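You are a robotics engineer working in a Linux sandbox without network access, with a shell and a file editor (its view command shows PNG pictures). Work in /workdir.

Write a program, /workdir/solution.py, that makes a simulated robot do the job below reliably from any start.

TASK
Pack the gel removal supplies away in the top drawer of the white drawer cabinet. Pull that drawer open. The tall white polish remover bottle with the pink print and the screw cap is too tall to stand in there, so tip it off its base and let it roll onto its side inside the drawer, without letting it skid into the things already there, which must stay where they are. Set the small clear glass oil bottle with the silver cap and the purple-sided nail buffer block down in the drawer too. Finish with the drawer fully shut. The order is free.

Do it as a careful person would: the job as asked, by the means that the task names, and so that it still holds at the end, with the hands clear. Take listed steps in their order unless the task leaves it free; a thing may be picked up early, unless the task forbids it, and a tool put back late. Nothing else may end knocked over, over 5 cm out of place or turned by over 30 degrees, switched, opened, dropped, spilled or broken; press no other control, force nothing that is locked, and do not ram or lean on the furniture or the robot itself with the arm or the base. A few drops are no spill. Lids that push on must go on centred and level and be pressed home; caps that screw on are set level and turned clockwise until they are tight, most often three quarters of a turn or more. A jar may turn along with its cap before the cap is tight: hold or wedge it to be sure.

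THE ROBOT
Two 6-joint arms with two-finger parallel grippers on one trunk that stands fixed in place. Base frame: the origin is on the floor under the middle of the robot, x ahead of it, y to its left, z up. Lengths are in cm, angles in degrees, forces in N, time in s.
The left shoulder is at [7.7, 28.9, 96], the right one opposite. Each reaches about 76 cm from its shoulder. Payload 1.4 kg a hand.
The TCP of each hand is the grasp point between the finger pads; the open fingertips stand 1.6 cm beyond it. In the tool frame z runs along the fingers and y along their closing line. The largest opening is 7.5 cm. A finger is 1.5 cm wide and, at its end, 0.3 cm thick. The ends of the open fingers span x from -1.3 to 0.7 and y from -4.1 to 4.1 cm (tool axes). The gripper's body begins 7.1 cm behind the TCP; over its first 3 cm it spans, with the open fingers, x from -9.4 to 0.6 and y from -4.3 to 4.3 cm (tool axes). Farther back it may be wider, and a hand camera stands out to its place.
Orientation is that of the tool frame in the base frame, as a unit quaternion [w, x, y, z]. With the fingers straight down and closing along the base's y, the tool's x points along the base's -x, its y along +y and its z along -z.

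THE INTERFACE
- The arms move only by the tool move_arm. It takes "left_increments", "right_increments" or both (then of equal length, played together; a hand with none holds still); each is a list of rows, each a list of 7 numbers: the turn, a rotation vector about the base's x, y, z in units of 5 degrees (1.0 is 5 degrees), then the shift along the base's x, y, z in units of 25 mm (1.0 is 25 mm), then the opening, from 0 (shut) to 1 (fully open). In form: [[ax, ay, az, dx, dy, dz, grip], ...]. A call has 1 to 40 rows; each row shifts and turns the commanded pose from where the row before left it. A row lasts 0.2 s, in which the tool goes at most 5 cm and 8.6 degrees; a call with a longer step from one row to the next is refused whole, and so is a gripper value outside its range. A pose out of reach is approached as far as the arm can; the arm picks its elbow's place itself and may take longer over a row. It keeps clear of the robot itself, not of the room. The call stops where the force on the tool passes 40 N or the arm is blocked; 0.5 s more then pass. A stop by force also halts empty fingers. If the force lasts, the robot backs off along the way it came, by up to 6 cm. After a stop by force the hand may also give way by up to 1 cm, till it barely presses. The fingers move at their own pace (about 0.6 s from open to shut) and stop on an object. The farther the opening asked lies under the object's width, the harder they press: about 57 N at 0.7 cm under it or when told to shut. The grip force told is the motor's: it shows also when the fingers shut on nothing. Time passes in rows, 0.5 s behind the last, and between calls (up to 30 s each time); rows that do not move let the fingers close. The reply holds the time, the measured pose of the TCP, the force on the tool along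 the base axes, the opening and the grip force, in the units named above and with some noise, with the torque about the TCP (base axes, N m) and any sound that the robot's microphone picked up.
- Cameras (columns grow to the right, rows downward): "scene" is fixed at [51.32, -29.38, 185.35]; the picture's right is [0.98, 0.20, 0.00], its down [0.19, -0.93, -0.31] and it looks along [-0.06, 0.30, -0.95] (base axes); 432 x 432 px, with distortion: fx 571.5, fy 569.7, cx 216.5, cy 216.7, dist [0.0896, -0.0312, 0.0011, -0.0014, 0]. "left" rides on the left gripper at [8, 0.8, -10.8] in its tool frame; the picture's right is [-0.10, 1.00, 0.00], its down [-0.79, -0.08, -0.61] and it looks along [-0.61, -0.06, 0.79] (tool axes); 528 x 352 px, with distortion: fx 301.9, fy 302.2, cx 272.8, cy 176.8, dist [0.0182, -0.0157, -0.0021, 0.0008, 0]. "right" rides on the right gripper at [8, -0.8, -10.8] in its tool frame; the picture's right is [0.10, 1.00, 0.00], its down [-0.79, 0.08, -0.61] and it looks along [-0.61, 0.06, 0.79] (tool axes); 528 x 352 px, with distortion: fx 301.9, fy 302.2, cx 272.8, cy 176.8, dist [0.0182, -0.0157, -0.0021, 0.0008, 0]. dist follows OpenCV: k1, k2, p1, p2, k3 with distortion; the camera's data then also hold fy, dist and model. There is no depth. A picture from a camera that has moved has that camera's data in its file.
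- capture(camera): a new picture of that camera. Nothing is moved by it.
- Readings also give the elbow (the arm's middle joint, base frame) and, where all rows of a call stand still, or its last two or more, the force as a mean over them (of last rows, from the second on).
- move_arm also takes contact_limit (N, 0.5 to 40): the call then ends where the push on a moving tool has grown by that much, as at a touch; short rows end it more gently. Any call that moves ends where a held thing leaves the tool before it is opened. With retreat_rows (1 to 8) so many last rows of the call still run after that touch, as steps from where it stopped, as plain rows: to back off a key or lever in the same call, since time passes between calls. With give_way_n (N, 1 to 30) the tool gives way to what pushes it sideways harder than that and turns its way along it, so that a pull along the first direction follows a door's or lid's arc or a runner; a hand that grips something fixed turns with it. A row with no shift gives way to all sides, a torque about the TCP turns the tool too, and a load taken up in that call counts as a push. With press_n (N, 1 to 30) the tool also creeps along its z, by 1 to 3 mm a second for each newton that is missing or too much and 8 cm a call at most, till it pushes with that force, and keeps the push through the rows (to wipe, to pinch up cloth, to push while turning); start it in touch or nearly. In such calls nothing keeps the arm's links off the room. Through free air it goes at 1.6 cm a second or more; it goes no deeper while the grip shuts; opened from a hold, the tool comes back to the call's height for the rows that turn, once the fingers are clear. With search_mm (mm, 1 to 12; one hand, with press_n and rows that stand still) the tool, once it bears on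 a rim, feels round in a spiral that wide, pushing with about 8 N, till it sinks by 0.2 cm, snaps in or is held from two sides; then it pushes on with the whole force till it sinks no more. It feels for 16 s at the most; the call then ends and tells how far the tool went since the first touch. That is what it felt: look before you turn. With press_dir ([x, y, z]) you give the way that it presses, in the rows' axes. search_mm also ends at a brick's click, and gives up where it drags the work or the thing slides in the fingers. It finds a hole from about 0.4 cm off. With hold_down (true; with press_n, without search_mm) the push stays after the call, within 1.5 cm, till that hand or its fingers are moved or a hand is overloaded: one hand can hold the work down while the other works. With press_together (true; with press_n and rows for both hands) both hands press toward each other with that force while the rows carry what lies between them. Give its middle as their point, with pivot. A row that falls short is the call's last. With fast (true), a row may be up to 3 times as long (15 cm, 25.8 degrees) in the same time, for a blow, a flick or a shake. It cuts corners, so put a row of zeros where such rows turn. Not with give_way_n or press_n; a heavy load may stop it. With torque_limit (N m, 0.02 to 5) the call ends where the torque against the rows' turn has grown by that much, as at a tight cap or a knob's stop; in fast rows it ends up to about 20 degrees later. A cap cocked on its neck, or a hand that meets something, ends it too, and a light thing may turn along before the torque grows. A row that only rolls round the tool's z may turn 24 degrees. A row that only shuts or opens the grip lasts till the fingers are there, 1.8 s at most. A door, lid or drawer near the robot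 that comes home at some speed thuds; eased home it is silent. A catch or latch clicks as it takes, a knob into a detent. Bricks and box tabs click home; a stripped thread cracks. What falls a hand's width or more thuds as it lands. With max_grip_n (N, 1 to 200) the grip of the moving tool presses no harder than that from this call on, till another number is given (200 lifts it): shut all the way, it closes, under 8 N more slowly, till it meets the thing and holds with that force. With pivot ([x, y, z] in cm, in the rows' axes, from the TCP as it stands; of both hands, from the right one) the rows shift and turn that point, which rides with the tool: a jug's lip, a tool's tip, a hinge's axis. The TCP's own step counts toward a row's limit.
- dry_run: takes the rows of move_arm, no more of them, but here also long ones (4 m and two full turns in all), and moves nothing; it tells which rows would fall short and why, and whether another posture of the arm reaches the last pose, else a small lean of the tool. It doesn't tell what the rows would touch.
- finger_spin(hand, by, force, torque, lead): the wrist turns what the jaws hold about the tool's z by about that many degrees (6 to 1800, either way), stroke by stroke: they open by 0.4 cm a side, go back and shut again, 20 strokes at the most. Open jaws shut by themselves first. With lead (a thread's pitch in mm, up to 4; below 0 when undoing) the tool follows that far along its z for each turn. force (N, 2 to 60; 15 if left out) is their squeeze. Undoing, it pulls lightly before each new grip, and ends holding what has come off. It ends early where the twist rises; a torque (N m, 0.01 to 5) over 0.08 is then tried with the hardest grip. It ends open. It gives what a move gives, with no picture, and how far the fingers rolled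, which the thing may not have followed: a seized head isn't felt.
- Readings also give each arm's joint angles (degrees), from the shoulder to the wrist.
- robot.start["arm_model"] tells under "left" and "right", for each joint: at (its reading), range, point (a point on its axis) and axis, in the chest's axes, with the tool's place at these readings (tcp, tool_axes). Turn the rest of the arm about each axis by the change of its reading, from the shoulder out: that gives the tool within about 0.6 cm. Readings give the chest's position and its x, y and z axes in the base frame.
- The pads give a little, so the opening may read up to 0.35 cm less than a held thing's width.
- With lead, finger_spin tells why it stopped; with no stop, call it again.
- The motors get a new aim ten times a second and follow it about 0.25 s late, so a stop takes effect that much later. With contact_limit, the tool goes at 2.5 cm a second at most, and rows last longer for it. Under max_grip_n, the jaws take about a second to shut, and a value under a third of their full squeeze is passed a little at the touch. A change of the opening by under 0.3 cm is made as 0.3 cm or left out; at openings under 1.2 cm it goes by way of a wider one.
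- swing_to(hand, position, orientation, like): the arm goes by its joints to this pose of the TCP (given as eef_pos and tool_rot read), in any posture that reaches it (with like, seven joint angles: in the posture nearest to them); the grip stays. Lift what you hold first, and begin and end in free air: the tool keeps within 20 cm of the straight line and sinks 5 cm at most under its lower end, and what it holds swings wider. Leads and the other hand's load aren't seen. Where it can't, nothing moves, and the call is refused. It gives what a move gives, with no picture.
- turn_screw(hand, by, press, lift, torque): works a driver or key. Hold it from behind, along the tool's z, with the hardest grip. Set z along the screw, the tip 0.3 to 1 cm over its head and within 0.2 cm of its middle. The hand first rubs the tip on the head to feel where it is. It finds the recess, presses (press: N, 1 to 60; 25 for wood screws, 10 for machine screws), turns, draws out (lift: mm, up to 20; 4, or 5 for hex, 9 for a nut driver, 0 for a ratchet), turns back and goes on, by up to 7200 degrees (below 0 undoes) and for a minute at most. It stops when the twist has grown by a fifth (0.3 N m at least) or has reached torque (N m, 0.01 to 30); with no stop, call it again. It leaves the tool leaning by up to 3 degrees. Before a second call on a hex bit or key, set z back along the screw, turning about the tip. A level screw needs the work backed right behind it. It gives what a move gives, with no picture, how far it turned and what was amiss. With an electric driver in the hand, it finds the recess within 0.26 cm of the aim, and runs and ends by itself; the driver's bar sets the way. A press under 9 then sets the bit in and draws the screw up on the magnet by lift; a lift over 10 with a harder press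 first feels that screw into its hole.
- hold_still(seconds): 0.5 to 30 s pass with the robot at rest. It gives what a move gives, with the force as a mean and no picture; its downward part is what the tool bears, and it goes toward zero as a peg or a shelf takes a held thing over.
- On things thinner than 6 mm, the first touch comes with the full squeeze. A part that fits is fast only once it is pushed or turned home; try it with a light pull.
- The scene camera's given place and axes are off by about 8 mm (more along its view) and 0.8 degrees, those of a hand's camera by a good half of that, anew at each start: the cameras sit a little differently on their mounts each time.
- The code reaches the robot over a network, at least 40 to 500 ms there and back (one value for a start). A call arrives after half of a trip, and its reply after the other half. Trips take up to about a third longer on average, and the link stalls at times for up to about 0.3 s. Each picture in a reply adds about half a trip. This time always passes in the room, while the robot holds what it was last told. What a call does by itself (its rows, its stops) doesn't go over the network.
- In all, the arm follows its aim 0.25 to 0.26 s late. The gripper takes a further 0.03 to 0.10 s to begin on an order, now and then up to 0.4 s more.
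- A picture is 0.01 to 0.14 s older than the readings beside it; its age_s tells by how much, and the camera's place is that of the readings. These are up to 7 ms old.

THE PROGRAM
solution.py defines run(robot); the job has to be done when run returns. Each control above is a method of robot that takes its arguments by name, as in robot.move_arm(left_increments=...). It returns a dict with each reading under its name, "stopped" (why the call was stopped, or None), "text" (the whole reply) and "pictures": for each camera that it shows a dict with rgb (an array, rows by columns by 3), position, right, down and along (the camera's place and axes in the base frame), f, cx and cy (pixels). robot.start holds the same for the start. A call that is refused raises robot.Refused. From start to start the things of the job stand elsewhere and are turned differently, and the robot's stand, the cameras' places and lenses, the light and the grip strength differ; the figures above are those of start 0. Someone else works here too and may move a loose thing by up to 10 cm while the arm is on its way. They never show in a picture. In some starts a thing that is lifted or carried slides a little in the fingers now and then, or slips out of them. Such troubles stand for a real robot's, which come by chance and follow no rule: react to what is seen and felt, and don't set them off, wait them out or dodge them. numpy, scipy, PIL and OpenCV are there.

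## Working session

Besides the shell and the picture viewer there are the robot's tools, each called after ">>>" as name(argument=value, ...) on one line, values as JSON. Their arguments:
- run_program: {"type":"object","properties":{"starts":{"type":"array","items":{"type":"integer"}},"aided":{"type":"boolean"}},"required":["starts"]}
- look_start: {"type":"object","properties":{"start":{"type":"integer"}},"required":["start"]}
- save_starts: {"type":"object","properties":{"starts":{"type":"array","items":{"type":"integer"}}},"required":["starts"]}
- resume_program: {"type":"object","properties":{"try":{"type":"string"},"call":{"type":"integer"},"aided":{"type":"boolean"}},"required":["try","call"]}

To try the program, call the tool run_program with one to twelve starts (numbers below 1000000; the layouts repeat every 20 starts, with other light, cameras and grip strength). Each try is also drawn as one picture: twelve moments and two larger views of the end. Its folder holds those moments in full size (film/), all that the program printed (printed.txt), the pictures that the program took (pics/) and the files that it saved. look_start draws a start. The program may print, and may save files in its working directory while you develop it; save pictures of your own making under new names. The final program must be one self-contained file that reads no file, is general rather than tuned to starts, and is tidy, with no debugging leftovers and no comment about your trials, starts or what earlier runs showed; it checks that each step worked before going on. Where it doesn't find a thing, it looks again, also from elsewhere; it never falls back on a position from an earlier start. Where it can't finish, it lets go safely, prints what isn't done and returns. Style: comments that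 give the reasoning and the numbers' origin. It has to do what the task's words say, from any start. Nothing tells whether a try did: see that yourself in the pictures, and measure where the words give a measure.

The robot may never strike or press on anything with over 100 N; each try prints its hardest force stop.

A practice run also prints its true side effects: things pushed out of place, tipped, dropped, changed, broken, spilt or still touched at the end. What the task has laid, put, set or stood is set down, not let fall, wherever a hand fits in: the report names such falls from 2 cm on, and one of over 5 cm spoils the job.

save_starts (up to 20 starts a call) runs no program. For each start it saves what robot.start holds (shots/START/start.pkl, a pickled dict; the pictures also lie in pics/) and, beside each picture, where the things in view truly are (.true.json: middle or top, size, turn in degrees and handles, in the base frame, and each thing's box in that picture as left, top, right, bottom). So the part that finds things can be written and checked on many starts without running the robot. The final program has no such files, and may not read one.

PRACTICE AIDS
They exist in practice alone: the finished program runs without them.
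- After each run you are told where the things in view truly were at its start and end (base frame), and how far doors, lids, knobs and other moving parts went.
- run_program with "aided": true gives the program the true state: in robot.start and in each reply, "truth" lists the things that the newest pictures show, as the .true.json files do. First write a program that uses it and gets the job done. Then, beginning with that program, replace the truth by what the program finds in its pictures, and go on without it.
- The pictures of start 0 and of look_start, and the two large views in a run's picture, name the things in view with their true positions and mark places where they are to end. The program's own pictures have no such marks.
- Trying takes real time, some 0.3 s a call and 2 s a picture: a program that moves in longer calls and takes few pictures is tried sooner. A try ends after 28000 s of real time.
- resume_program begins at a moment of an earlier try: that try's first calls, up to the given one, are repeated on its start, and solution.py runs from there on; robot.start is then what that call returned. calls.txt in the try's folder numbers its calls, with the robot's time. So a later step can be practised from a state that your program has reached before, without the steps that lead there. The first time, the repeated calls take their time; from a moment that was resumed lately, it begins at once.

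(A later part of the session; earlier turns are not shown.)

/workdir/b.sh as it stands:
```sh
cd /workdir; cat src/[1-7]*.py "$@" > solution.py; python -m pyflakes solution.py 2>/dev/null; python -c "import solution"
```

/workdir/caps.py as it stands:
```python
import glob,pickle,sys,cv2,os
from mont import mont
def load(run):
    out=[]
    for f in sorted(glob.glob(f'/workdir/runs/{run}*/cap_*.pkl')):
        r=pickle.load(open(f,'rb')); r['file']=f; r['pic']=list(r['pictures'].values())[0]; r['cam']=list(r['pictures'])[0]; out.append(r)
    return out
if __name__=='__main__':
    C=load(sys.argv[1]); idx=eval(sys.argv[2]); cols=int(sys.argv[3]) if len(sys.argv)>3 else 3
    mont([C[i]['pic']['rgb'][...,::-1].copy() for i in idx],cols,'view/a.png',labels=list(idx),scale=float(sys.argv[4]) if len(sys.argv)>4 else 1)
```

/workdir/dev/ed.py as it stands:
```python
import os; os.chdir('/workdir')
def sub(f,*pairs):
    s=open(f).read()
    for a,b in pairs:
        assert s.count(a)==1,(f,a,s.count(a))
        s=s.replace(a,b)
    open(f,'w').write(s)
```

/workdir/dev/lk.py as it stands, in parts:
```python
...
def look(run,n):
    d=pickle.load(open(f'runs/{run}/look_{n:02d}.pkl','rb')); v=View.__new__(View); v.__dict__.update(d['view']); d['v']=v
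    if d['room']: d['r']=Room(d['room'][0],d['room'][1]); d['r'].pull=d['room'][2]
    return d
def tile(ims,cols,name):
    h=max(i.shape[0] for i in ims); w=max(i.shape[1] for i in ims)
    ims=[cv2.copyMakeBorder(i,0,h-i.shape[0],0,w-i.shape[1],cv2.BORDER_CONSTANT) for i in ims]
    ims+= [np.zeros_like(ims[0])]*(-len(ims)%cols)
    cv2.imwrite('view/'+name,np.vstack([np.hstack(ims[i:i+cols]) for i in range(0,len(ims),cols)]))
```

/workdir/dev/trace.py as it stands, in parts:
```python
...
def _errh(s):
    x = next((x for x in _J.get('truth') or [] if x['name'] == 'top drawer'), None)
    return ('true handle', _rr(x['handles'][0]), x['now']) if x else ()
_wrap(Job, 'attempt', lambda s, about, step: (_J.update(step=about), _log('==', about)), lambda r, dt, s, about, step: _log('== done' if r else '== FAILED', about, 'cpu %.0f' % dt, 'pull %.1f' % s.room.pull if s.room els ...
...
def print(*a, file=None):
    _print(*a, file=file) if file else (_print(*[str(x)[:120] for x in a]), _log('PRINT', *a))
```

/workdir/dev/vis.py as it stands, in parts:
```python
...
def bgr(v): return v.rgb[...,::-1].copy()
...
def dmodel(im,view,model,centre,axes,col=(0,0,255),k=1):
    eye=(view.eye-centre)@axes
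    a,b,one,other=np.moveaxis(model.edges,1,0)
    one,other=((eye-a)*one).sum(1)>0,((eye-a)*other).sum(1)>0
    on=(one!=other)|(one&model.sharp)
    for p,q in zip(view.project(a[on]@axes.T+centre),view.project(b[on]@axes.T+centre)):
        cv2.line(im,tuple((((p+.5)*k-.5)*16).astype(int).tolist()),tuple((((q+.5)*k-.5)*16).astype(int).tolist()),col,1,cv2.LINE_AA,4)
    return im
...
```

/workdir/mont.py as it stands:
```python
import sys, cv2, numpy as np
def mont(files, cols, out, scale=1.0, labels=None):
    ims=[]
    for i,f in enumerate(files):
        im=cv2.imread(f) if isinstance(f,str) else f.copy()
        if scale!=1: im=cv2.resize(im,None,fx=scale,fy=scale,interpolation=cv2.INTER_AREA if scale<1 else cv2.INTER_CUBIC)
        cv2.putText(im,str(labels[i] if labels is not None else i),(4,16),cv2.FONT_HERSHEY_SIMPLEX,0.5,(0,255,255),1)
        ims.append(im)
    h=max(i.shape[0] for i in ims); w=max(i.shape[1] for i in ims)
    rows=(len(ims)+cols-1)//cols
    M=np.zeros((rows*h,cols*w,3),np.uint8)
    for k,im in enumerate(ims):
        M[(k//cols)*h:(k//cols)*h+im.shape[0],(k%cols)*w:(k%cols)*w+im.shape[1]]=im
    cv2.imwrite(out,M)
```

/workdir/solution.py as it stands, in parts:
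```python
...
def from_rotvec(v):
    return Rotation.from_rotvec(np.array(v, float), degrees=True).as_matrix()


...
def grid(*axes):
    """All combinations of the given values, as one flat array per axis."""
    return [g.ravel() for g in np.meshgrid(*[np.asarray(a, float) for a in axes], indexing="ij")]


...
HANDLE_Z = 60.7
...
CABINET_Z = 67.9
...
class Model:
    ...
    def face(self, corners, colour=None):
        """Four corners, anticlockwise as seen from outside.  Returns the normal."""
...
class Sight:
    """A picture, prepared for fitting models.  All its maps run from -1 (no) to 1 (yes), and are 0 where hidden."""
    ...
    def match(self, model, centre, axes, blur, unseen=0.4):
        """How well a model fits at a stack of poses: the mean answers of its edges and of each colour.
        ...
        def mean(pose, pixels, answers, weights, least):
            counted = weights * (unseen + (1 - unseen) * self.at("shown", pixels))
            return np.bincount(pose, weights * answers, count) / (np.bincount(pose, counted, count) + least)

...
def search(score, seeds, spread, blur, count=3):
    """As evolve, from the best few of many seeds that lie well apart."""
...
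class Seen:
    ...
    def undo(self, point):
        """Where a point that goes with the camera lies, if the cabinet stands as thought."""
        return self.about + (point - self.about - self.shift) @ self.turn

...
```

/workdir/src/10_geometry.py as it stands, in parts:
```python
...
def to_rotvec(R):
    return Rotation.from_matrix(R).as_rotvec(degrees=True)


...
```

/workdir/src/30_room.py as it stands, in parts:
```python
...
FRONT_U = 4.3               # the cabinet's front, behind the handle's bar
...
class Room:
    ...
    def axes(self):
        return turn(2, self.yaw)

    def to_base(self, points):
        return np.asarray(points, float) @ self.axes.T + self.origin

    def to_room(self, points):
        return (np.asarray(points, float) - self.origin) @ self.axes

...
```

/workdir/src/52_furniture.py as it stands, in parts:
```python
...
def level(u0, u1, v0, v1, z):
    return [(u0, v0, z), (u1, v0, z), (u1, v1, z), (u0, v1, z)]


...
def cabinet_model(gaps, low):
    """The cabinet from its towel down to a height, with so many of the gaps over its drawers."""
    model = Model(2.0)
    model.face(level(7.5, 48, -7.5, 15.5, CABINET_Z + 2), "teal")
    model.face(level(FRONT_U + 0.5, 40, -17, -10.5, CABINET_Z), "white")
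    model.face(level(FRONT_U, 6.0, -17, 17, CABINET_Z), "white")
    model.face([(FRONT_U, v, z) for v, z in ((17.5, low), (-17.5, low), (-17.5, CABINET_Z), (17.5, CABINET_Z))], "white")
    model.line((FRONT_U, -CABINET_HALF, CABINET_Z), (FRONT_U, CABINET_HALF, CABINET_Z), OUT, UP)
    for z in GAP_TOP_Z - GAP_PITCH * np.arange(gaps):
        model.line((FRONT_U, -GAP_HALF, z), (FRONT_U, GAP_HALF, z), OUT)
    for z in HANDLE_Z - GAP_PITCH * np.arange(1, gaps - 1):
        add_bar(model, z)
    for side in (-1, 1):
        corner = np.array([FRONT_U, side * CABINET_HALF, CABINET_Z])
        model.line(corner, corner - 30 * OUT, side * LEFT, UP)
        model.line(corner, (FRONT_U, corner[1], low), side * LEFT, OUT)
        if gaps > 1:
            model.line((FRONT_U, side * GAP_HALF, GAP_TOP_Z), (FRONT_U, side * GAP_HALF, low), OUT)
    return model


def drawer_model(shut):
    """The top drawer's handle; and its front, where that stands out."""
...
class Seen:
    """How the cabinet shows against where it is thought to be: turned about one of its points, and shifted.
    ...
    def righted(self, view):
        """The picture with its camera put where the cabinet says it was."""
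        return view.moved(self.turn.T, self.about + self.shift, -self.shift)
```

```bash
cd /workdir && cat dev/lk.py; grep -n "def " dev/vis.py; sed -n '/def dmodel/,/^def /p' dev/vis.py; for d in runs/03[02]_*; do echo -n "$d "; grep -a -A1 "look 1 \|look 0 " $d/log.txt | grep -a "seen\|look 1" | cut -c1-110 | tr '\n' '|' | sed 's/true handle//g; s/pull//g'; grep -a -A2 "== opening" $d/log.txt | grep -a seen | head -1 | cut -c1-120; done
```

```text
# helpers for look_NN.pkl files
import sys,time,glob,pickle,os; sys.path[:0]=['/workdir/dev','/workdir']
os.chdir('/workdir')
from vis import *
def look(run,n):
    d=pickle.load(open(f'runs/{run}/look_{n:02d}.pkl','rb')); v=View.__new__(View); v.__dict__.update(d['view']); d['v']=v
    if d['room']: d['r']=Room(d['room'][0],d['room'][1]); d['r'].pull=d['room'][2]
    return d
def tile(ims,cols,name):
    h=max(i.shape[0] for i in ims); w=max(i.shape[1] for i in ims)
    ims=[cv2.copyMakeBorder(i,0,h-i.shape[0],0,w-i.shape[1],cv2.BORDER_CONSTANT) for i in ims]
    ims+= [np.zeros_like(ims[0])]*(-len(ims)%cols)
    cv2.imwrite('view/'+name,np.vstack([np.hstack(ims[i:i+cols]) for i in range(0,len(ims),cols)]))
7:def L(run):
12:def pose(c):
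14:def hview(c,mask=True):
19:def draw(im,view,lines,col=(0,0,255)):
23:def bgr(v): return v.rgb[...,::-1].copy()
24:def tr(c,name): return next((t for t in c['truth'] if t['name']==name),None)
25:def dmodel(im,view,model,centre,axes,col=(0,0,255),k=1):
34:def true_thing(truth,name):
44:def crop(view,thing,k=3,half=60,draw=True):
def dmodel(im,view,model,centre,axes,col=(0,0,255),k=1):
    eye=(view.eye-centre)@axes
    a,b,one,other=np.moveaxis(model.edges,1,0)
    one,other=((eye-a)*one).sum(1)>0,((eye-a)*other).sum(1)>0
    on=(one!=other)|(one&model.sharp)
    for p,q in zip(view.project(a[on]@axes.T+centre),view.project(b[on]@axes.T+centre)):
        cv2.line(im,tuple((((p+.5)*k-.5)*16).astype(int).tolist()),tuple((((q+.5)*k-.5)*16).astype(int).tolist()),col,1,cv2.LINE_AA,4)
    return im
TN={REMOVER:'polish remover bottle',OIL:'cuticle oil bottle',BUFFER:'nail buffer'}
def true_thing(truth,name):
runs/030_start28 9   seen 0.54 [-0.38 -1.65  0.51] [ 0.51 -0.61 -0.03]  -0.0  [-0.52 -0.48 60.7 ] 0.0|20 look 1 right at [-14.59  -1.97  71.91] z [ 0.34  0.   -0.94]|20   seen 0.46 [-1.29  1.41 -1.62] [ 0.37  3.47 -0.8 ]  -0.0  [ 0.15  1.39 60.7 ] 0.0|39   seen 0.40 [ 0.38 -0.06 -0.95] [-0.64 -0.26  0.28] pull 0.0 true handle [ 0.21 -0.13 60.7 ] 0.0
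runs/030_start29 8   seen 0.46 [-1.07  0.78 -0.96] [1.28 1.81 1.95]  0.0  [-0.4 -0.2 60.7] 0.0|23 look 1 right at [-17.81   0.07  68.95] z [ 0.48 -0.13 -0.87]|23   seen 0.47 [-0.42 -1.11 -1.69] [ 0.21  2.89 -0.53]  0.0  [ 0.09  0.52 60.7 ] 0.0|68   seen 0.36 [-0.05  0.62 -1.17] [ 0.4  -0.33 -1.43] pull 0.0 true handle [-0.42  1.49 60.7 ] 0.0
runs/030_start43 8   seen 0.49 [-0.67  2.23 -0.31] [ 2.34  1.15 -1.42]  0.0  [-0.17  3.04 60.7 ] 0.0|22 look 1 right at [-20.9    3.29  78.28] z [ 0.33 -0.01 -0.94]|22   seen 0.47 [-0.26  3.62  0.62] [ 1.23 -0.63  4.35]  0.0  [ 0.1   1.21 60.7 ] 0.0|36   seen 0.33 [0.81 0.42 0.62] [ 0.47 -1.13 -0.76] pull 0.0 true handle [ 0.76  0.03 60.7 ] 0.0
runs/030_start45 7   seen 0.49 [-1.42 -0.61  0.74] [-0.14 -1.1  -0.69]  0.0  [-1.49  1.14 60.7 ] 0.0|19 look 1 right at [-22.01  -5.86  76.27] z [ 0.29 -0.17 -0.94]|19   seen 0.41 [ 1.01  0.66 -0.01] [-2.51 -0.49  1.3 ]  -0.0  [ 0.43  1.42 60.7 ] 0.0|37   seen 0.36 [-0.75  1.33  0.24] [ 0.58 -0.21 -1.13] pull 0.0 true handle [-0.52  0.31 60.7 ] 0.0
runs/030_start47 8   seen 0.46 [-3.04 -6.55  0.18] [-3.93  0.65 -2.15]  0.0  [-1.41 -2.14 60.7 ] 0.0|18 look 1 right at [-14.54  -1.52  71.75] z [ 0.34  0.01 -0.94]|18   seen 0.38 [1.08 3.1  0.37] [ 2.67 -0.45 -0.58]  -0.0  [ 1.22  1.77 60.7 ] 0.0|36   seen 0.29 [0.39 0.03 0.27] [-0.39 -1.02 -0.5 ] pull 0.0 true handle [ 0.3  -0.61 60.7 ] 0.0
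runs/030_start49 8   seen 0.42 [-0.82  1.12 -1.05] [0.74 2.17 0.87]  -0.0  [-0.37  0.15 60.7 ] 0.0|20 look 1 right at [-15.03  -2.23  72.29] z [ 0.34 -0.   -0.94]|20   seen 0.47 [-0.89 -1.74 -1.5 ] [ 0.33  2.79 -1.81]  -0.0  [-0.12 -0.41 60.7 ] 0.0|61   seen 0.33 [-0.1  -0.15 -1.11] [ 0.5  -0.12  0.29] pull -0.0 true handle [-0.25  0.85 60.7 ] 0.0
runs/030_start53 7   seen 0.51 [ 0.95 -2.16  0.74] [-3.27 -0.42  0.86]  -0.0  [ 1.22 -0.08 60.7 ] 0.0|19 look 1 right at [-15.51  -1.86  72.66] z [ 0.34 -0.   -0.94]|19   seen 0.45 [ 0.47  1.24 -0.07] [2.46 0.25 0.49]  0.0  [ 0.52  0.84 60.7 ] 0.0|38   seen 0.34 [-0.13  0.6  -0.11] [ 0.16 -0.54 -1.21] pull -0.0 true handle [-0.06  0.66 60.7 ] 0.0
runs/030_start54 8   seen 0.46 [ 2.55 -1.7   1.1 ] [-1.66 -0.71  2.71]  0.0  [ 2.24  0.72 60.7 ] 0.0|19 look 1 right at [-19.61  -1.84  81.04] z [ 0.3   0.18 -0.94]|19   seen 0.50 [-1.92  3.13 -1.85] [-2.26  2.38  2.48]  -0.0  [-0.11  3.37 60.7 ] 0.0|37   seen 0.34 [ 0.78  0.39 -0.43] [-1.03 -0.94  1.09] pull 0.0 true handle [ 0.32  0.02 60.7 ] 0.0
runs/030_start55 8   seen 0.48 [-0.46 -4.31  0.57] [-0.62 -0.29 -4.08]  0.0  [-1.14  0.98 60.7 ] 0.0|18 look 1 right at [-27.83   0.1   70.84] z [ 0.13  0.49 -0.86]|18   seen 0.38 [ 1.36  1.46 -0.14] [ 1.01  1.92 -1.05]  0.0  [ 1.73  1.49 60.7 ] 0.0|49   seen 0.34 [-1.39 -0.17  0.57] [ 0.49 -0.61 -0.81] pull 0.0 true handle [-0.48  1.46 60.7 ] 0.0
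runs/030_start56 7   seen 0.52 [0.68 0.59 0.82] [-0.05 -1.24 -0.34]  -0.0  [ 0.27  1.51 60.7 ] 0.0|19 look 1 right at [-14.69  -2.11  71.69] z [ 0.34 -0.01 -0.94]|19   seen 0.35 [0.77 0.81 0.65] [ 1.65 -1.68 -2.53]  -0.0  [ 0.19  0.75 60.7 ] 0.0|38   seen 0.31 [-0.29  0.23  0.19] [ 0.7   0.33 -0.74] pull -0.0 true handle [ 0.12 -0.36 60.7 ] 0.0
runs/032_start29 8   seen 0.46 [-1.02  0.8  -0.97] [1.24 1.8  1.75]  0.0  [-0.4 -0.2 60.7] 0.0|20 look 1 right at [-17.86  -0.02  68.94] z [ 0.48 -0.13 -0.87]|20   seen 0.47 [-0.4  -1.28 -1.71] [ 0.23  3.11 -0.56]  -0.0  [ 0.04  0.38 60.7 ] 0.0|68   seen 0.35 [-0.09  0.42 -1.18] [ 1.15 -0.32 -1.34] pull 0.0 true handle [-0.56  1.51 60.7 ] 0.0
runs/032_start40 8   seen 0.47 [ 1.28 -0.25  1.26] [-2.62 -0.7   2.91]  0.0  [ 0.88 -0.18 60.7 ] 0.0|20 look 1 right at [-18.39  -0.88  68.9 ] z [ 0.48 -0.13 -0.87]|20   seen 0.41 [ 3.81 -0.07 -1.63] [ 0.76  3.94 -1.58]  0.0  [ 0.08  0.69 60.7 ] 0.0|40   seen 0.28 [-2.4   1.25 -0.92] [ 1.08 -1.39 -1.98] pull -0.0 true handle [-4.91  0.19 60.7 ] 0.0
runs/032_start41 9   seen 0.48 [ 0.19  0.05 -0.67] [0.89 1.58 0.3 ]  0.0  [ 0.68  0.38 60.7 ] 0.0|21 look 1 right at [-26.21   4.7   73.73] z [ 0.49 -0.   -0.87]|21   seen 0.47 [0.61 2.21 1.72] [ 2.81 -2.48 -0.22]  0.0  [-0.09  0.83 60.7 ] 0.0|47   seen 0.38 [-0.06  0.05  0.56] [ 0.04 -0.21 -0.35] pull -0.0 true handle [ 0.17 -0.48 60.7 ] 0.0
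runs/032_start42 9   seen 0.49 [ 1.92 -0.18  0.6 ] [ 0.12 -0.28  0.13]  -0.0  [ 1.91  0.53 60.7 ] 0.0|21 look 1 right at [-19.57  -2.01  79.91] z [ 0.29  0.17 -0.94]|21   seen 0.43 [0.35 0.69 0.13] [ 0.04 -0.68 -0.99]  0.0  [ 0.11  0.83 60.7 ] 0.0|42   seen 0.34 [-0.11  0.15  0.15] [ 0.27 -0.41 -0.4 ] pull 0.0 true handle [ 0.13 -0.25 60.7 ] 0.0
runs/032_start44 8   seen 0.48 [ 0.68 -2.7  -1.19] [0.93 2.72 0.08]  -0.0  [ 1.59 -1.31 60.7 ] 0.0|20 look 1 right at [-14.78  -1.77  71.82] z [ 0.34  0.   -0.94]|20   seen 0.46 [-0.54  1.75 -0.58] [-1.67  0.57  1.9 ]  0.0  [-0.15  1.8  60.7 ] 0.0|39   seen 0.39 [ 0.32  0.71 -0.03] [-0.04 -0.42 -0.08] pull -0.0 true handle [ 0.07  0.08 60.7 ] 0.0
runs/032_start46 7   seen 0.54 [-0.17  0.92 -0.29] [-0.14  0.79  2.77]  -0.0  [ 0.23  0.7  60.7 ] 0.0|19 look 1 right at [-17.83  -0.75  68.81] z [ 0.49 -0.13 -0.86]|19   seen 0.41 [ 3.47  0.86 -1.78] [ 2.3   3.72 -0.19]  -0.0  [ 0.09  0.85 60.7 ] 0.0|39   seen 0.30 [-1.8   0.44 -1.85] [-0.35  0.07 -0.47] pull 0.0 true handle [-4.53  0.61 60.7 ] 0.0
runs/032_start48 8   seen 0.45 [-0.59 -1.4   0.35] [-0.77 -0.12  0.49]  0.0  [-0.49 -0.51 60.7 ] 0.0|21 look 1 right at [-26.2   -4.25  73.47] z [ 0.47  0.14 -0.87]|21   seen 0.47 [-1.66  1.05 -2.86] [0.64 4.2  0.52]  -0.0  [ 0.11  0.86 60.7 ] 0.0|40   seen 0.38 [ 0.38  0.4  -0.9 ] [-0.76 -1.04 -0.08] pull -0.0 true handle [ 0.03  0.34 60.7 ] 0.0
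runs/032_start50 9   seen 0.50 [ 0.32 -1.06 -0.15] [-0.64  0.99 -0.51]  0.0  [ 1.08  0.74 60.7 ] 0.0|22 look 1 right at [-14.39  -2.07  71.95] z [ 0.34  0.01 -0.94]|22   seen 0.48 [0.35 2.32 0.17] [ 0.54 -0.58  1.07]  0.0  [ 0.33  1.27 60.7 ] 0.0|46   seen 0.42 [0.16 0.02 0.1 ] [ 0.2  -0.6   0.27] pull -0.0 true handle [ 0.09 -0.5  60.7 ] 0.0
runs/032_start51 9   seen 0.56 [2.18 0.29 1.17] [-1.24  0.17  0.72]  -0.0  [ 1.58 -0.51 60.7 ] 0.0|22 look 1 right at [-17.91  -0.4   69.19] z [ 0.49 -0.12 -0.87]|22   seen 0.46 [ 2.13 -2.4  -2.45] [-2.53  4.92  0.43]  -0.0  [-0.59 -0.69 60.7 ] 0.0|66   seen 0.34 [-2.78  0.71 -0.64] [-1.24 -2.42  1.5 ] pull 0.0 true handle [-4.32  1.05 60.7 ] 0.0
runs/032_start52 8   seen 0.49 [ 0.13  0.54 -0.59] [ 2.63  0.85 -1.54]  -0.0  [ 0.48  0.4  60.7 ] 0.0|20 look 1 right at [-19.16  -2.2   80.35] z [ 0.3   0.18 -0.94]|20   seen 0.49 [-1.18  1.07 -0.87] [1.06 1.28 2.38]  0.0  [-0.19  0.14 60.7 ] 0.0|43   seen 0.38 [ 0.43  0.4  -0.64] [-0.01 -0.33  0.25] pull -0.0 true handle [ 0.24  0.56 60.7 ] 0.0
runs/032_start57 9   seen 0.48 [-0.53 -1.37 -0.35] [-0.96  1.32  1.75]  -0.0  [-0.14 -1.05 60.7 ] 0.0|22 look 1 right at [-25.02   2.03  75.56] z [ 0.3   0.17 -0.94]|22   seen 0.46 [-0.1   1.34  0.28] [ 1.17 -0.73  0.81]  -0.0  [ 0.04  0.75 60.7 ] 0.0|46   seen 0.37 [0.53 0.45 0.1 ] [ 0.34 -0.46 -0.46] pull 0.0 true handle [ 0.45  0.31 60.7 ] 0.0
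runs/032_start58 9   seen 0.46 [-0.49 -0.73 -0.04] [ 0.41 -0.16  0.39]  -0.0  [-0.34 -0.45 60.7 ] 0.0|22 look 1 right at [-14.44  -1.65  72.18] z [ 0.34 -0.   -0.94]|22   seen 0.41 [ 3.22 -1.34 -2.74] [ 2.92  2.85 -2.7 ]  0.0  [ 0.23  0.55 60.7 ] 0.0|49   seen 0.35 [-2.27  0.73 -0.69] [0.67 1.99 0.62] pull -0.0 true handle [-4.09  1.96 60.7 ] 0.0
```

```bash
cd /workdir && cat > dev/c1.py <<'EOF'
from lk import *
ims=[]
for run in ('032_start40','032_start46','032_start58','032_start51'):
    d=look(run,1); v,r=d['v'],d['r']
    s=Seen(v,r,about=(FRONT_U,0,52),reach=8.0,rolls=(-5,-2.5,0,2.5,5),tilt=2.5)
    print(run,s.score,s.shift,to_rotvec(s.turn),'eye',r.to_room(v.eye),v.axes[:,2])
    im=bgr(v); w=s.righted(v)
    dmodel(im,w,cabinet_model(5,20.),r.origin,r.axes); dmodel(im,w,drawer_model(True),r.origin,r.axes)
    ims.append(im)
tile(ims,2,'c1.png')
EOF
python dev/c1.py
```

```text
032_start40 0.407829002414799 [ 3.81 -0.07 -1.63] [ 0.76  3.94 -1.58] eye [-30.16  -2.55  75.41] [ 0.89  0.13 -0.44]
032_start46 0.40527766692675893 [ 3.47  0.86 -1.78] [ 2.3   3.72 -0.19] eye [-29.73  -2.28  75.47] [ 0.89  0.13 -0.43]
032_start58 0.4084166996481772 [ 3.22 -1.34 -2.74] [ 2.92  2.85 -2.7 ] eye [-26.06  -2.74  79.48] [ 0.84  0.05 -0.54]
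032_start51 0.4591679616208508 [ 2.13 -2.4  -2.45] [-2.53  4.92  0.43] eye [-29.75  -2.46  75.66] [ 0.89  0.14 -0.43]
```

View /workdir/view/c1.png

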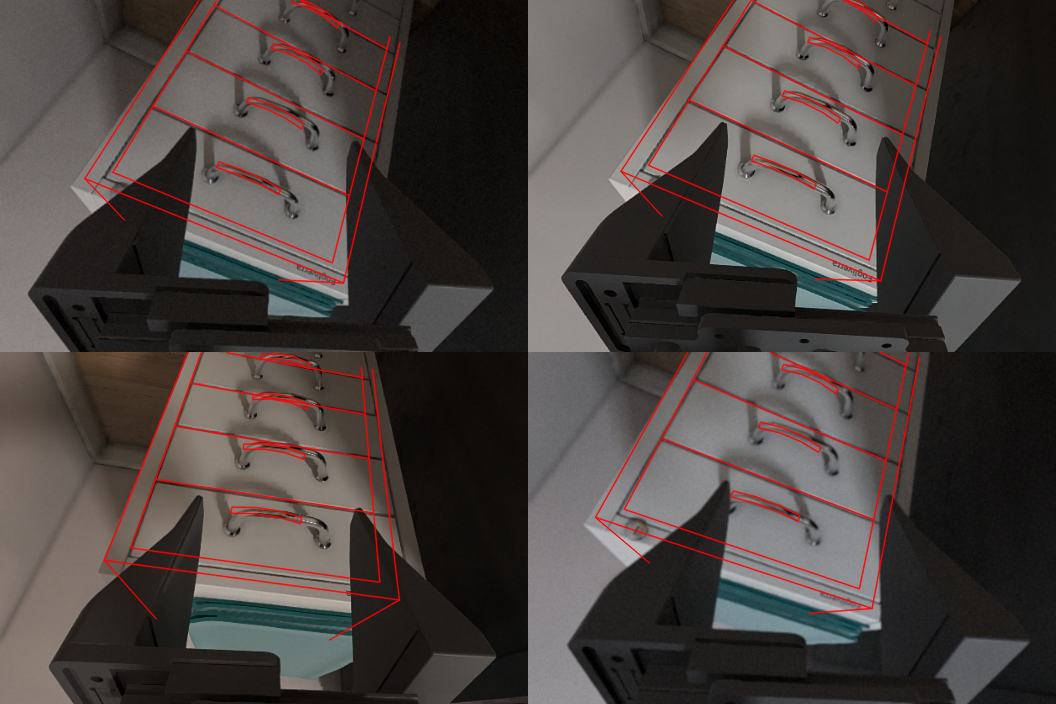

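```bash
cd /workdir && cat > dev/c2.py <<'EOF'
# all first cabinet looks: current search against a thorough one
from lk import *
import solution as S
from multiprocessing import Pool
def items():
    out=[]
    for f in sorted(glob.glob('runs/0[23]*/look_0[012].pkl')):
        d=pickle.load(open(f,'rb'))
        if d['step']=='finding the cabinet' and d['truth'] and d['room']: out.append((f.split('/')[1],int(f[-6:-4])))
    return out
orig=S.search
def one(a):
    d=look(*a); v,r=d['v'],d['r']; p=d['pose'][0]
    h=next((x for x in d['truth'] if x['name']=='top drawer'),None)
    res=[]
    for count in (3,14):
        S.search=lambda *x,**k: orig(*x,count=count)
        t=time.process_time()
        s=S.Seen(v,r,about=(FRONT_U,0,52),reach=8.0,rolls=(-5,-2.5,0,2.5,5),tilt=2.5)
        o=r.origin-(s.undo(p)-p)
        res.append((s.score,(o-np.array(h['handles'][0])*[1,1,0])@r.axes if h else np.zeros(3),to_rotvec(s.turn),time.process_time()-t))
    return a,res
if __name__=='__main__':
    with Pool(2) as P: R=P.map(one,items())
    pickle.dump(R,open('dev/c2.pkl','wb'))
    print(len(R),np.mean([r[1][0][3] for r in R]),np.mean([r[1][1][3] for r in R]))
    for a,(x,y) in R:
        if y[0]-x[0]>0.015 or np.abs(y[1]).max()>2: print(a,'%.2f'%x[0],x[1],x[2],'|','%.2f'%y[0],y[1],y[2])
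    E=np.array([y[1] for a,(x,y) in R]); print(E.mean(0),E.std(0)); print(np.sort([y[0] for a,(x,y) in R]).round(2))
EOF
OMP_NUM_THREADS=1 OPENBLAS_NUM_THREADS=1 python dev/c2.py
```

```text
90 1.8136353848666664 4.487024831477776
('024_start25', 0) 0.45 [ 0.07 -2.83  0.66] [-0.6  -0.37  0.9 ] | 0.45 [ 0.07 -2.83  0.66] [-0.6  -0.37  0.9 ]
('024_start27', 0) 0.47 [-0.7  -2.18  0.39] [-4.09 -1.14 -1.45] | 0.47 [-0.7  -2.18  0.39] [-4.09 -1.14 -1.45]
('025_start34', 0) 0.47 [-0.48 -2.04  0.48] [-0.46 -1.76  2.03] | 0.47 [-0.48 -2.04  0.48] [-0.46 -1.76  2.03]
('030_start54', 0) 0.46 [ 0.11 -3.37  0.74] [-1.66 -0.71  2.71] | 0.46 [ 0.11 -3.37  0.74] [-1.66 -0.71  2.71]
('032_start40', 1) 0.41 [ 4.91 -0.19  0.22] [ 0.76  3.94 -1.58] | 0.41 [ 4.91 -0.19  0.22] [ 0.76  3.94 -1.58]
('032_start46', 1) 0.41 [ 4.53 -0.61 -0.13] [ 2.3   3.72 -0.19] | 0.41 [ 4.53 -0.61 -0.13] [ 2.3   3.72 -0.19]
('032_start51', 1) 0.46 [ 4.32 -1.05 -0.37] [-2.53  4.92  0.43] | 0.46 [ 4.32 -1.05 -0.37] [-2.53  4.92  0.43]
('032_start58', 1) 0.41 [ 4.09 -1.96 -1.63] [ 2.92  2.85 -2.7 ] | 0.41 [ 4.09 -1.96 -1.63] [ 2.92  2.85 -2.7 ]
[ 0.06 -0.58  0.07] [1.03 0.83 0.4 ]
[0.35 0.38 0.38 0.39 0.41 0.41 0.41 0.41 0.41 0.42 0.42 0.43 0.43 0.43 0.43 0.43 0.43 0.44 0.44 0.44 0.44 0.45 0.45 0.45 0.45 0.45 0.45 0.45 0.45 0.46 0.46 0.46 0.46 0.46 0.46 0.46 0.46 0.46 0.46
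 0.46 0.46 0.46 0.46 0.47 0.47 0.47 0.47 0.47 0.47 0.47 0.47 0.47 0.47 0.47 0.47 0.47 0.47 0.47 0.47 0.48 0.48 0.48 0.48 0.48 0.48 0.48 0.48 0.48 0.48 0.49 0.49 0.49 0.49 0.49 0.49 0.49 0.49 0.49
 0.5  0.5  0.5  0.5  0.51 0.52 0.52 0.54 0.54 0.54 0.55 0.56]
```

```bash
cd /workdir && cat > dev/c3.py <<'EOF'
from c2 import *
def variant(kind):
    def f(score,seeds,spread,blur,count=3):
        d=D[0]
        seeds=seeds.copy()
        if 'depth' in kind:
            base=seeds[seeds[:,2]==0]; seeds=np.concatenate([base+[0,0,z,0,0,0,0] for z in (-3.2,-1.6,0,1.6,3.2)])
        if 'couple' in kind:
            seeds[:,4]=np.degrees(seeds[:,0]/d); seeds[:,3]=-np.degrees(seeds[:,1]/d)
        return orig(score,seeds,spread,blur,5 if 'five' in kind else 3)
    return f
D=[0]
K=('','depth','couple','depth couple','depth couple five')
def one(a):
    d=look(*a); v,r=d['v'],d['r']; p=d['pose'][0]
    D[0]=np.linalg.norm(r.to_base((FRONT_U,0,52))-v.eye)
    h=next((x for x in d['truth'] if x['name']=='top drawer'),None)
    res=[]
    for k in K:
        S.search=variant(k)
        t=time.process_time()
        s=S.Seen(v,r,about=(FRONT_U,0,52),reach=8.0,rolls=(-5,-2.5,0,2.5,5),tilt=2.5)
        o=r.origin-(s.undo(p)-p)
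        res.append((s.score,(o-np.array(h['handles'][0])*[1,1,0])@r.axes if h else np.zeros(3),to_rotvec(s.turn),time.process_time()-t))
    return a,res
if __name__=='__main__':
    it=items(); it=[a for a in it if a[0]>='030']
    with Pool(2) as P: R=P.map(one,it)
    print(len(R),np.mean([[x[3] for x in r[1]] for r in R],0))
    for a,res in R:
        sc=np.array([x[0] for x in res])
        if np.ptp(sc)>0.012 or abs(res[0][1][0])>2: print(a,sc,[round(x[1][0],1) for x in res],res[sc.argmax()][1],res[sc.argmax()][2])
EOF
OMP_NUM_THREADS=1 OPENBLAS_NUM_THREADS=1 python dev/c3.py
```

```text
44 [1.91 2.59 1.91 2.59 3.14]
('030_start43', 1) [0.47 0.47 0.48 0.48 0.48] [np.float64(-0.8), np.float64(-0.8), np.float64(-0.8), np.float64(-0.8), np.float64(-0.8)] [-0.8  -0.01  0.35] [ 1.34 -0.71  4.23]
('030_start47', 0) [0.46 0.46 0.47 0.47 0.47] [np.float64(-1.2), np.float64(-1.2), np.float64(-0.6), np.float64(-0.7), np.float64(-0.7)] [-0.66 -0.15 -0.02] [-4.45  0.79 -4.41]
('032_start40', 1) [0.41 0.41 0.41 0.41 0.41] [np.float64(4.9), np.float64(4.9), np.float64(4.8), np.float64(4.8), np.float64(4.8)] [ 4.81 -0.11  0.23] [ 0.72  3.89 -1.67]
('032_start46', 1) [0.41 0.41 0.41 0.41 0.41] [np.float64(4.5), np.float64(4.5), np.float64(4.5), np.float64(4.5), np.float64(4.5)] [ 4.54 -0.6  -0.14] [ 2.29  3.72 -0.2 ]
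('032_start51', 1) [0.46 0.45 0.46 0.44 0.44] [np.float64(4.3), np.float64(0.2), np.float64(4.4), np.float64(0.2), np.float64(0.2)] [ 4.32 -1.05 -0.37] [-2.53  4.92  0.43]
('032_start58', 1) [0.41 0.41 0.41 0.41 0.41] [np.float64(4.1), np.float64(4.1), np.float64(4.1), np.float64(4.1), np.float64(4.1)] [ 4.12 -1.85 -1.61] [ 2.93  2.91 -2.92]
```

```bash
cd /workdir && cat > dev/c4.py <<'EOF'
from lk import *
import solution as S
def truefit(run,n,free=0.3):
    d=look(run,n); v,r=d['v'],d['r']; p=d['pose'][0]
    h=next(x for x in d['truth'] if x['name']=='top drawer'); o=np.array(h['handles'][0])*[1,1,0]
    sight=Sight(v,furniture=True); cab=cabinet_model(5,20.); dr=drawer_model(True)
    def placed(x):
        R=from_rotvec(x[:,3:6]); return p+x[:,:3]+R@(o-p),R@r.axes
    def score(x,blur):
        a=placed(x); return .8*sight.score(cab,*a,blur,unseen=.2)+.2*sight.score(dr,*a,blur)
    g=np.arange(-8,8.1,.7)
    x,val=search(score,np.stack(grid([-1,0,1],[0],[0],g[::3],g,g),-1),(free,)*3+(1,)*3,3.,5)
    a=placed(x[None]); 
    return d,x,val,a,sight.match(cab,*a,1.2,unseen=.2),sight.match(dr,*a,1.2)
if __name__=='__main__':
    ims=[]
    for run in ('032_start40','032_start46','032_start58','032_start51'):
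        d,x,val,a,m1,m2=truefit(run,1); print(run,x,val,m1,m2)
        if run[-2:] in ('46','58'):
            im=cv2.resize(np.uint8(np.clip(bgr(d['v'])*1.6,0,255)),None,fx=2,fy=2,interpolation=cv2.INTER_CUBIC)
            dmodel(im,d['v'],cabinet_model(5,20.),a[0][0],a[1][0],k=2); dmodel(im,d['v'],drawer_model(True),a[0][0],a[1][0],k=2)
            ims.append(im[:640,120:900])
    tile(ims,2,'c1.png')
EOF
python dev/c4.py
```

```text
032_start40 [-0.07 -0.01  0.14  0.75 -1.31  0.18] 0.34850247846649196 {'edge': array([0.48]), 'teal': array([-0.16]), 'white': array([0.25])} {'edge': array([0.44])}
032_start46 [-0.02  0.14  0.04  2.41 -0.87  0.54] 0.39804870071402315 {'edge': array([0.48]), 'teal': array([-0.08]), 'white': array([0.49])} {'edge': array([0.47])}
032_start58 [-0.02  0.07 -0.21  2.03 -0.39 -3.56] 0.40779687308211954 {'edge': array([0.49]), 'teal': array([0.14]), 'white': array([0.37])} {'edge': array([0.43])}
032_start51 [ 1.04 -0.27  0.11 -1.67  2.49  0.57] 0.4407024990490964 {'edge': array([0.45]), 'teal': array([0.22]), 'white': array([0.54])} {'edge': array([0.51])}
```

View /workdir/view/c1.png

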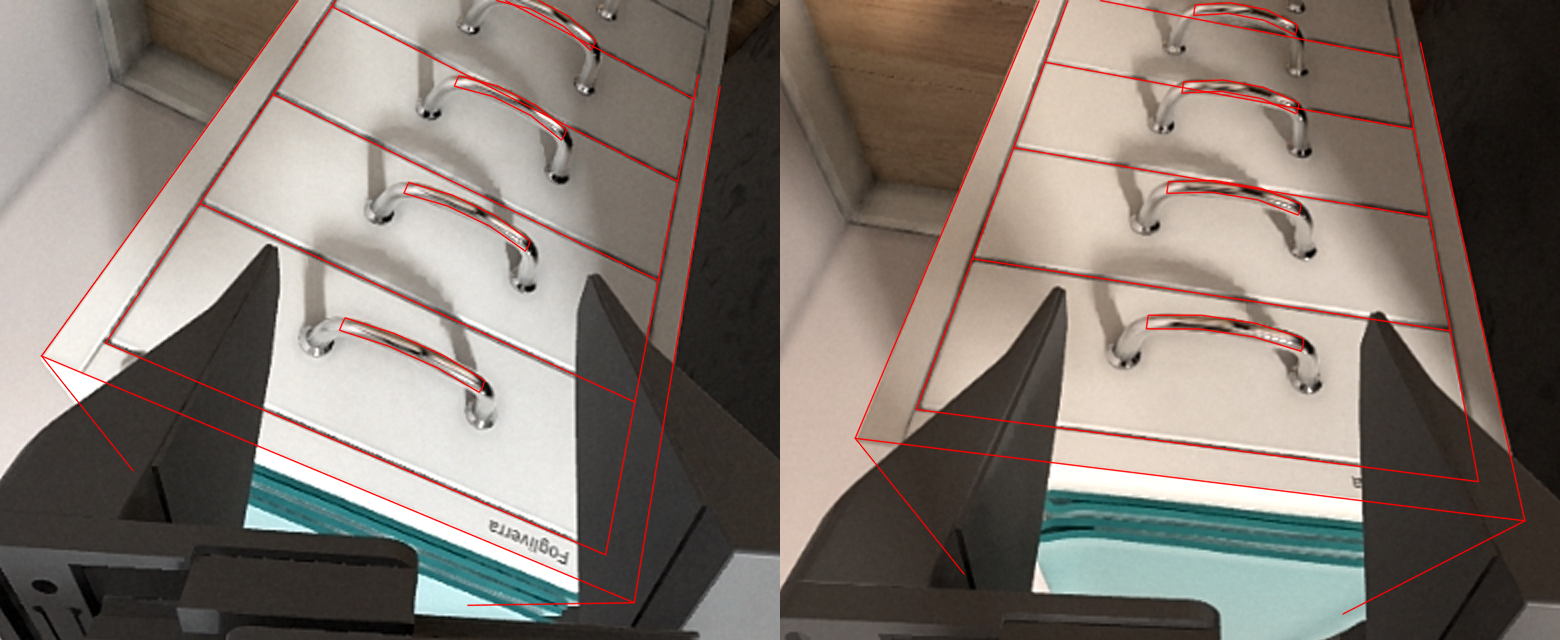

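```bash
cd /workdir && cat > dev/c5.py <<'EOF'
from c2 import *
cm=S.cabinet_model
def variant(k):
    def m(gaps,low):
        model=cm(gaps,low)
        if k>=1: model.spots.pop('teal')
        if k==2: model.spots.pop('white')
        return model
    return m
def one(a):
    d=look(*a); v,r=d['v'],d['r']; p=d['pose'][0]
    h=next((x for x in d['truth'] if x['name']=='top drawer'),None)
    res=[]
    for k in (0,1,2):
        S.cabinet_model=variant(k)
        t=time.process_time()
        s=S.Seen(v,r,about=(FRONT_U,0,52),reach=8.0,rolls=(-5,-2.5,0,2.5,5),tilt=2.5)
        o=r.origin-(s.undo(p)-p)
        res.append((s.score,(o-np.array(h['handles'][0])*[1,1,0])@r.axes if h else np.zeros(3),to_rotvec(s.turn),time.process_time()-t))
    return a,res
if __name__=='__main__':
    it=items()
    with Pool(2) as P: R=P.map(one,it)
    for a,res in R:
        E=np.array([x[1] for x in res])
        if np.ptp(E,axis=0).max()>0.7 or np.abs(E[:,0]).max()>2: print(a,np.array([x[0] for x in res]),*E)
    for k in range(3):
        E=np.array([r[1][k][1] for r in R]); print(k,E.mean(0),E.std(0),np.percentile([r[1][k][0] for r in R],[0,5,50,100]))
EOF
OMP_NUM_THREADS=1 OPENBLAS_NUM_THREADS=1 python dev/c5.py
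```

```text
('021_start31', 0) [0.47 0.52 0.49] [ 1.23 -0.06  1.1 ] [-0.03 -0.3   0.44] [-0.02 -0.39  0.48]
('021_start31', 1) [0.49 0.54 0.52] [-0.07 -0.4  -0.32] [-0.09 -0.34 -0.3 ] [-0.1   0.31 -0.35]
('024_start24', 1) [0.47 0.51 0.49] [ 0.07  0.05 -0.3 ] [ 0.17 -1.31 -0.35] [-0.01  0.12 -0.34]
('024_start25', 0) [0.45 0.47 0.49] [ 0.07 -2.83  0.66] [-0.09 -2.6   0.62] [-0.38 -1.4   0.51]
('024_start27', 0) [0.47 0.54 0.47] [-0.7  -2.18  0.39] [-0.74 -2.2   0.39] [-0.53 -1.4   0.28]
('030_start53', 0) [0.51 0.51 0.46] [-0.52 -0.84  0.36] [-0.72 -1.68  0.39] [-0.57 -0.8   0.32]
('030_start53', 1) [0.45 0.44 0.47] [ 0.06 -0.66 -0.09] [-0.17  0.14 -0.09] [-0.12  0.2  -0.1 ]
('030_start54', 0) [0.46 0.51 0.49] [ 0.11 -3.37  0.74] [-0.71 -1.45  0.56] [-0.69 -1.39  0.57]
('030_start56', 1) [0.35 0.34 0.48] [-0.12  0.36 -0.  ] [ 0.29 -0.8  -0.04] [-0.15  0.36 -0.03]
('032_start29', 1) [0.47 0.56 0.49] [ 0.56 -1.51 -0.5 ] [ 0.17 -1.6  -0.66] [ 0.1  -0.57 -0.67]
('032_start40', 0) [0.47 0.51 0.49] [-0.08 -0.69  0.68] [-0.25 -0.69  0.64] [-0.51 -2.18  0.68]
('032_start40', 1) [0.41 0.41 0.47] [ 4.91 -0.19  0.22] [ 0.39 -0.59  0.29] [0.11 0.4  0.22]
('032_start44', 0) [0.48 0.51 0.5 ] [ 0.15 -1.8   0.28] [ 0.06 -1.8   0.29] [-0.22 -0.07  0.3 ]
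('032_start46', 1) [0.41 0.48 0.48] [ 4.53 -0.61 -0.13] [-0.07  0.71  0.14] [-0.13  0.6   0.03]
('032_start51', 0) [0.56 0.52 0.49] [0.59 0.69 1.18] [-0.29 -1.53  0.83] [-0.42 -1.87  0.81]
('032_start51', 1) [0.46 0.52 0.51] [ 4.32 -1.05 -0.37] [ 0.15 -1.12 -0.04] [ 0.18 -0.92  0.  ]
('032_start58', 1) [0.41 0.44 0.47] [ 4.09 -1.96 -1.63] [-0.07 -0.11 -0.22] [-0.05  0.12 -0.25]
0 [ 0.06 -0.58  0.07] [1.03 0.83 0.4 ] [0.35 0.41 0.47 0.56]
1 [-0.24 -0.58  0.07] [0.36 0.77 0.34] [0.34 0.41 0.5  0.58]
2 [-0.24 -0.47  0.05] [0.34 0.73 0.33] [0.45 0.45 0.49 0.54]
```

```bash
cd /workdir && cp solution.py /tmp/old_solution.py && python - <<'EOF'
import sys; sys.path.insert(0,'dev')
from ed import sub
sub('src/52_furniture.py',
('''    model.face(level(7.5, 48, -7.5, 15.5, CABINET_Z + 2), "teal")
    model.face(level(FRONT_U + 0.5, 40, -17, -10.5, CABINET_Z), "white")
    model.face(level(FRONT_U, 6.0, -17, 17, CABINET_Z), "white")
    model.face([(FRONT_U, v, z) for v, z in ((17.5, low), (-17.5, low), (-17.5, CABINET_Z), (17.5, CABINET_Z))], "white")
''','''    if gaps < 2:
        # Few edges need the colours' help.  The whole front does better without, for it is seen from
        # low down, where the towel looks pale and would pull the fit off.
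        model.face(level(7.5, 48, -7.5, 15.5, CABINET_Z + 2), "teal")
        model.face(level(FRONT_U + 0.5, 40, -17, -10.5, CABINET_Z), "white")
        model.face(level(FRONT_U, 6.0, -17, 17, CABINET_Z), "white")
        model.face(np.c_[[FRONT_U] * 4, (17.5, -17.5, -17.5, 17.5), (low, low, CABINET_Z, CABINET_Z)], "white")
'''))
EOF
sh b.sh dev/trace.py; cat > dev/c6.py <<'EOF'
# handle looks and shut looks: old against new
from lk import *
import solution as S
sys.path.insert(0,'/tmp'); import old_solution as O
from multiprocessing import Pool
def items():
    out=[]
    for f in sorted(glob.glob('runs/0[23]*/look_*.pkl')):
        d=pickle.load(open(f,'rb'))
        if not(d['truth'] and d['room']): continue
        if d['step']=='shutting' or (d['step']=='opening' and d['room'][2]==0 and d['pose'][0][2]<70): out.append((f.split('/')[1],int(f[-6:-4]),d['step']))
    return out
def one(a):
    d=look(*a[:2]); v,r=d['v'],d['r']; p=d['pose'][0]
    h=next((x for x in d['truth'] if x['name']=='top drawer'),None)
    res=[]
    for M,reach in (O,2),(S,2),(S,3.2):
        if a[2]=='opening': s=M.Seen(v,r,(-r.pull,0,HANDLE_Z),reach,(-2,0,2))
        else: s=M.Seen(v,r,about=(0,0,HANDLE_Z),reach=reach+.5,rolls=(-2,0,2),pulls=np.arange(0,4.1,.5))
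        res.append((s.score,s.shift,s.pull-(h['now'] if h else 0)))
    return a,res
if __name__=='__main__':
    with Pool(2) as P: R=P.map(one,items())
    for step in 'opening','shutting':
        Q=[r for r in R if r[0][2]==step]; print(step,len(Q))
        for a,res in Q:
            E=np.array([x[1] for x in res])
            if np.ptp(E,axis=0).max()>0.7 or max(abs(x[2]) for x in res)>.35: print(a,np.array([x[0] for x in res]),*E,np.array([x[2] for x in res]))
        for k in range(3): print(k,np.percentile([r[1][k][0] for r in Q],[0,5,50,100]),np.percentile([r[1][k][2] for r in Q],[0,5,50,95,100]))
EOF
OMP_NUM_THREADS=1 OPENBLAS_NUM_THREADS=1 python dev/c6.py
```

```text
opening 46
('025_start33', 3, 'opening') [0.32 0.37 0.37] [ 0.07  0.64 -0.12] [ 0.13  0.66 -0.16] [ 0.03 -0.13 -0.11] [ 0. -0.  0.]
('032_start40', 3, 'opening') [0.28 0.25 0.28] [-2.4   1.25 -0.92] [-3.48  1.23  0.02] [-3.45 -0.69 -0.07] [-0.  0. -0.]
('032_start46', 3, 'opening') [0.3  0.24 0.26] [-1.8   0.44 -1.85] [-3.49 -0.19  0.12] [-3.61 -0.19  0.18] [ 0.  0. -0.]
('032_start58', 4, 'opening') [0.35 0.31 0.35] [-2.27  0.73 -0.69] [-2.8   1.39 -0.35] [-3.48  1.32  0.06] [-0.  0.  0.]
0 [0.28 0.3  0.36 0.42] [-0.04 -0.   -0.    0.    0.  ]
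1 [0.24 0.26 0.37 0.41] [-0.04 -0.   -0.    0.    0.  ]
2 [0.26 0.3  0.37 0.41] [-0.04 -0.   -0.    0.    0.  ]
shutting 47
('032_start40', 17, 'shutting') [0.29 0.38 0.38] [ 0.94 -1.28  0.85] [-0.32 -0.74  1.46] [-0.69 -0.72  1.53] [0.92 0.96 0.72]
('032_start40', 18, 'shutting') [0.37 0.36 0.36] [ 1.61 -2.86  0.23] [ 1.29 -2.79  0.34] [ 0.96 -2.71  0.48] [0.96 0.78 0.74]
('032_start40', 19, 'shutting') [0.31 0.38 0.39] [ 1.09 -1.39  0.8 ] [ 0.12 -1.3   1.27] [-0.58 -0.87  1.46] [1.09 1.07 0.74]
('032_start40', 20, 'shutting') [0.29 0.38 0.39] [-0.14 -0.91  1.45] [ 0.03 -1.27  1.42] [-0.1  -1.24  1.37] [1.15 1.26 1.  ]
('032_start40', 21, 'shutting') [0.37 0.36 0.36] [ 1.39 -2.84  0.22] [ 1.14 -2.82  0.31] [ 1.1  -2.81  0.34] [0.89 0.75 0.74]
('032_start46', 19, 'shutting') [0.34 0.4  0.39] [-0.47 -0.12  1.12] [-1.17  0.16  1.32] [-1.29  0.12  1.29] [0.94 0.66 0.46]
('032_start46', 20, 'shutting') [0.35 0.41 0.39] [-0.55 -0.04  1.17] [-1.17  0.27  1.28] [-0.94  0.03  1.22] [0.98 0.6  0.74]
('032_start58', 20, 'shutting') [0.39 0.41 0.42] [ 0.82 -0.39 -0.27] [-0.55  0.3   0.42] [-0.96  0.38  0.53] [ 0.6   0.2  -0.02]
('032_start58', 21, 'shutting') [0.42 0.38 0.42] [ 0.84 -0.69 -0.38] [ 0.78 -0.68 -0.34] [-1.    0.48  0.43] [0.88 0.87 0.03]
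0 [0.29 0.32 0.46 0.51] [-0.23 -0.17 -0.09  0.97  1.15]
1 [0.36 0.38 0.48 0.53] [-0.24 -0.16 -0.08  0.93  1.26]
2 [0.36 0.39 0.48 0.53] [-0.19 -0.16 -0.07  0.74  1.  ]
```

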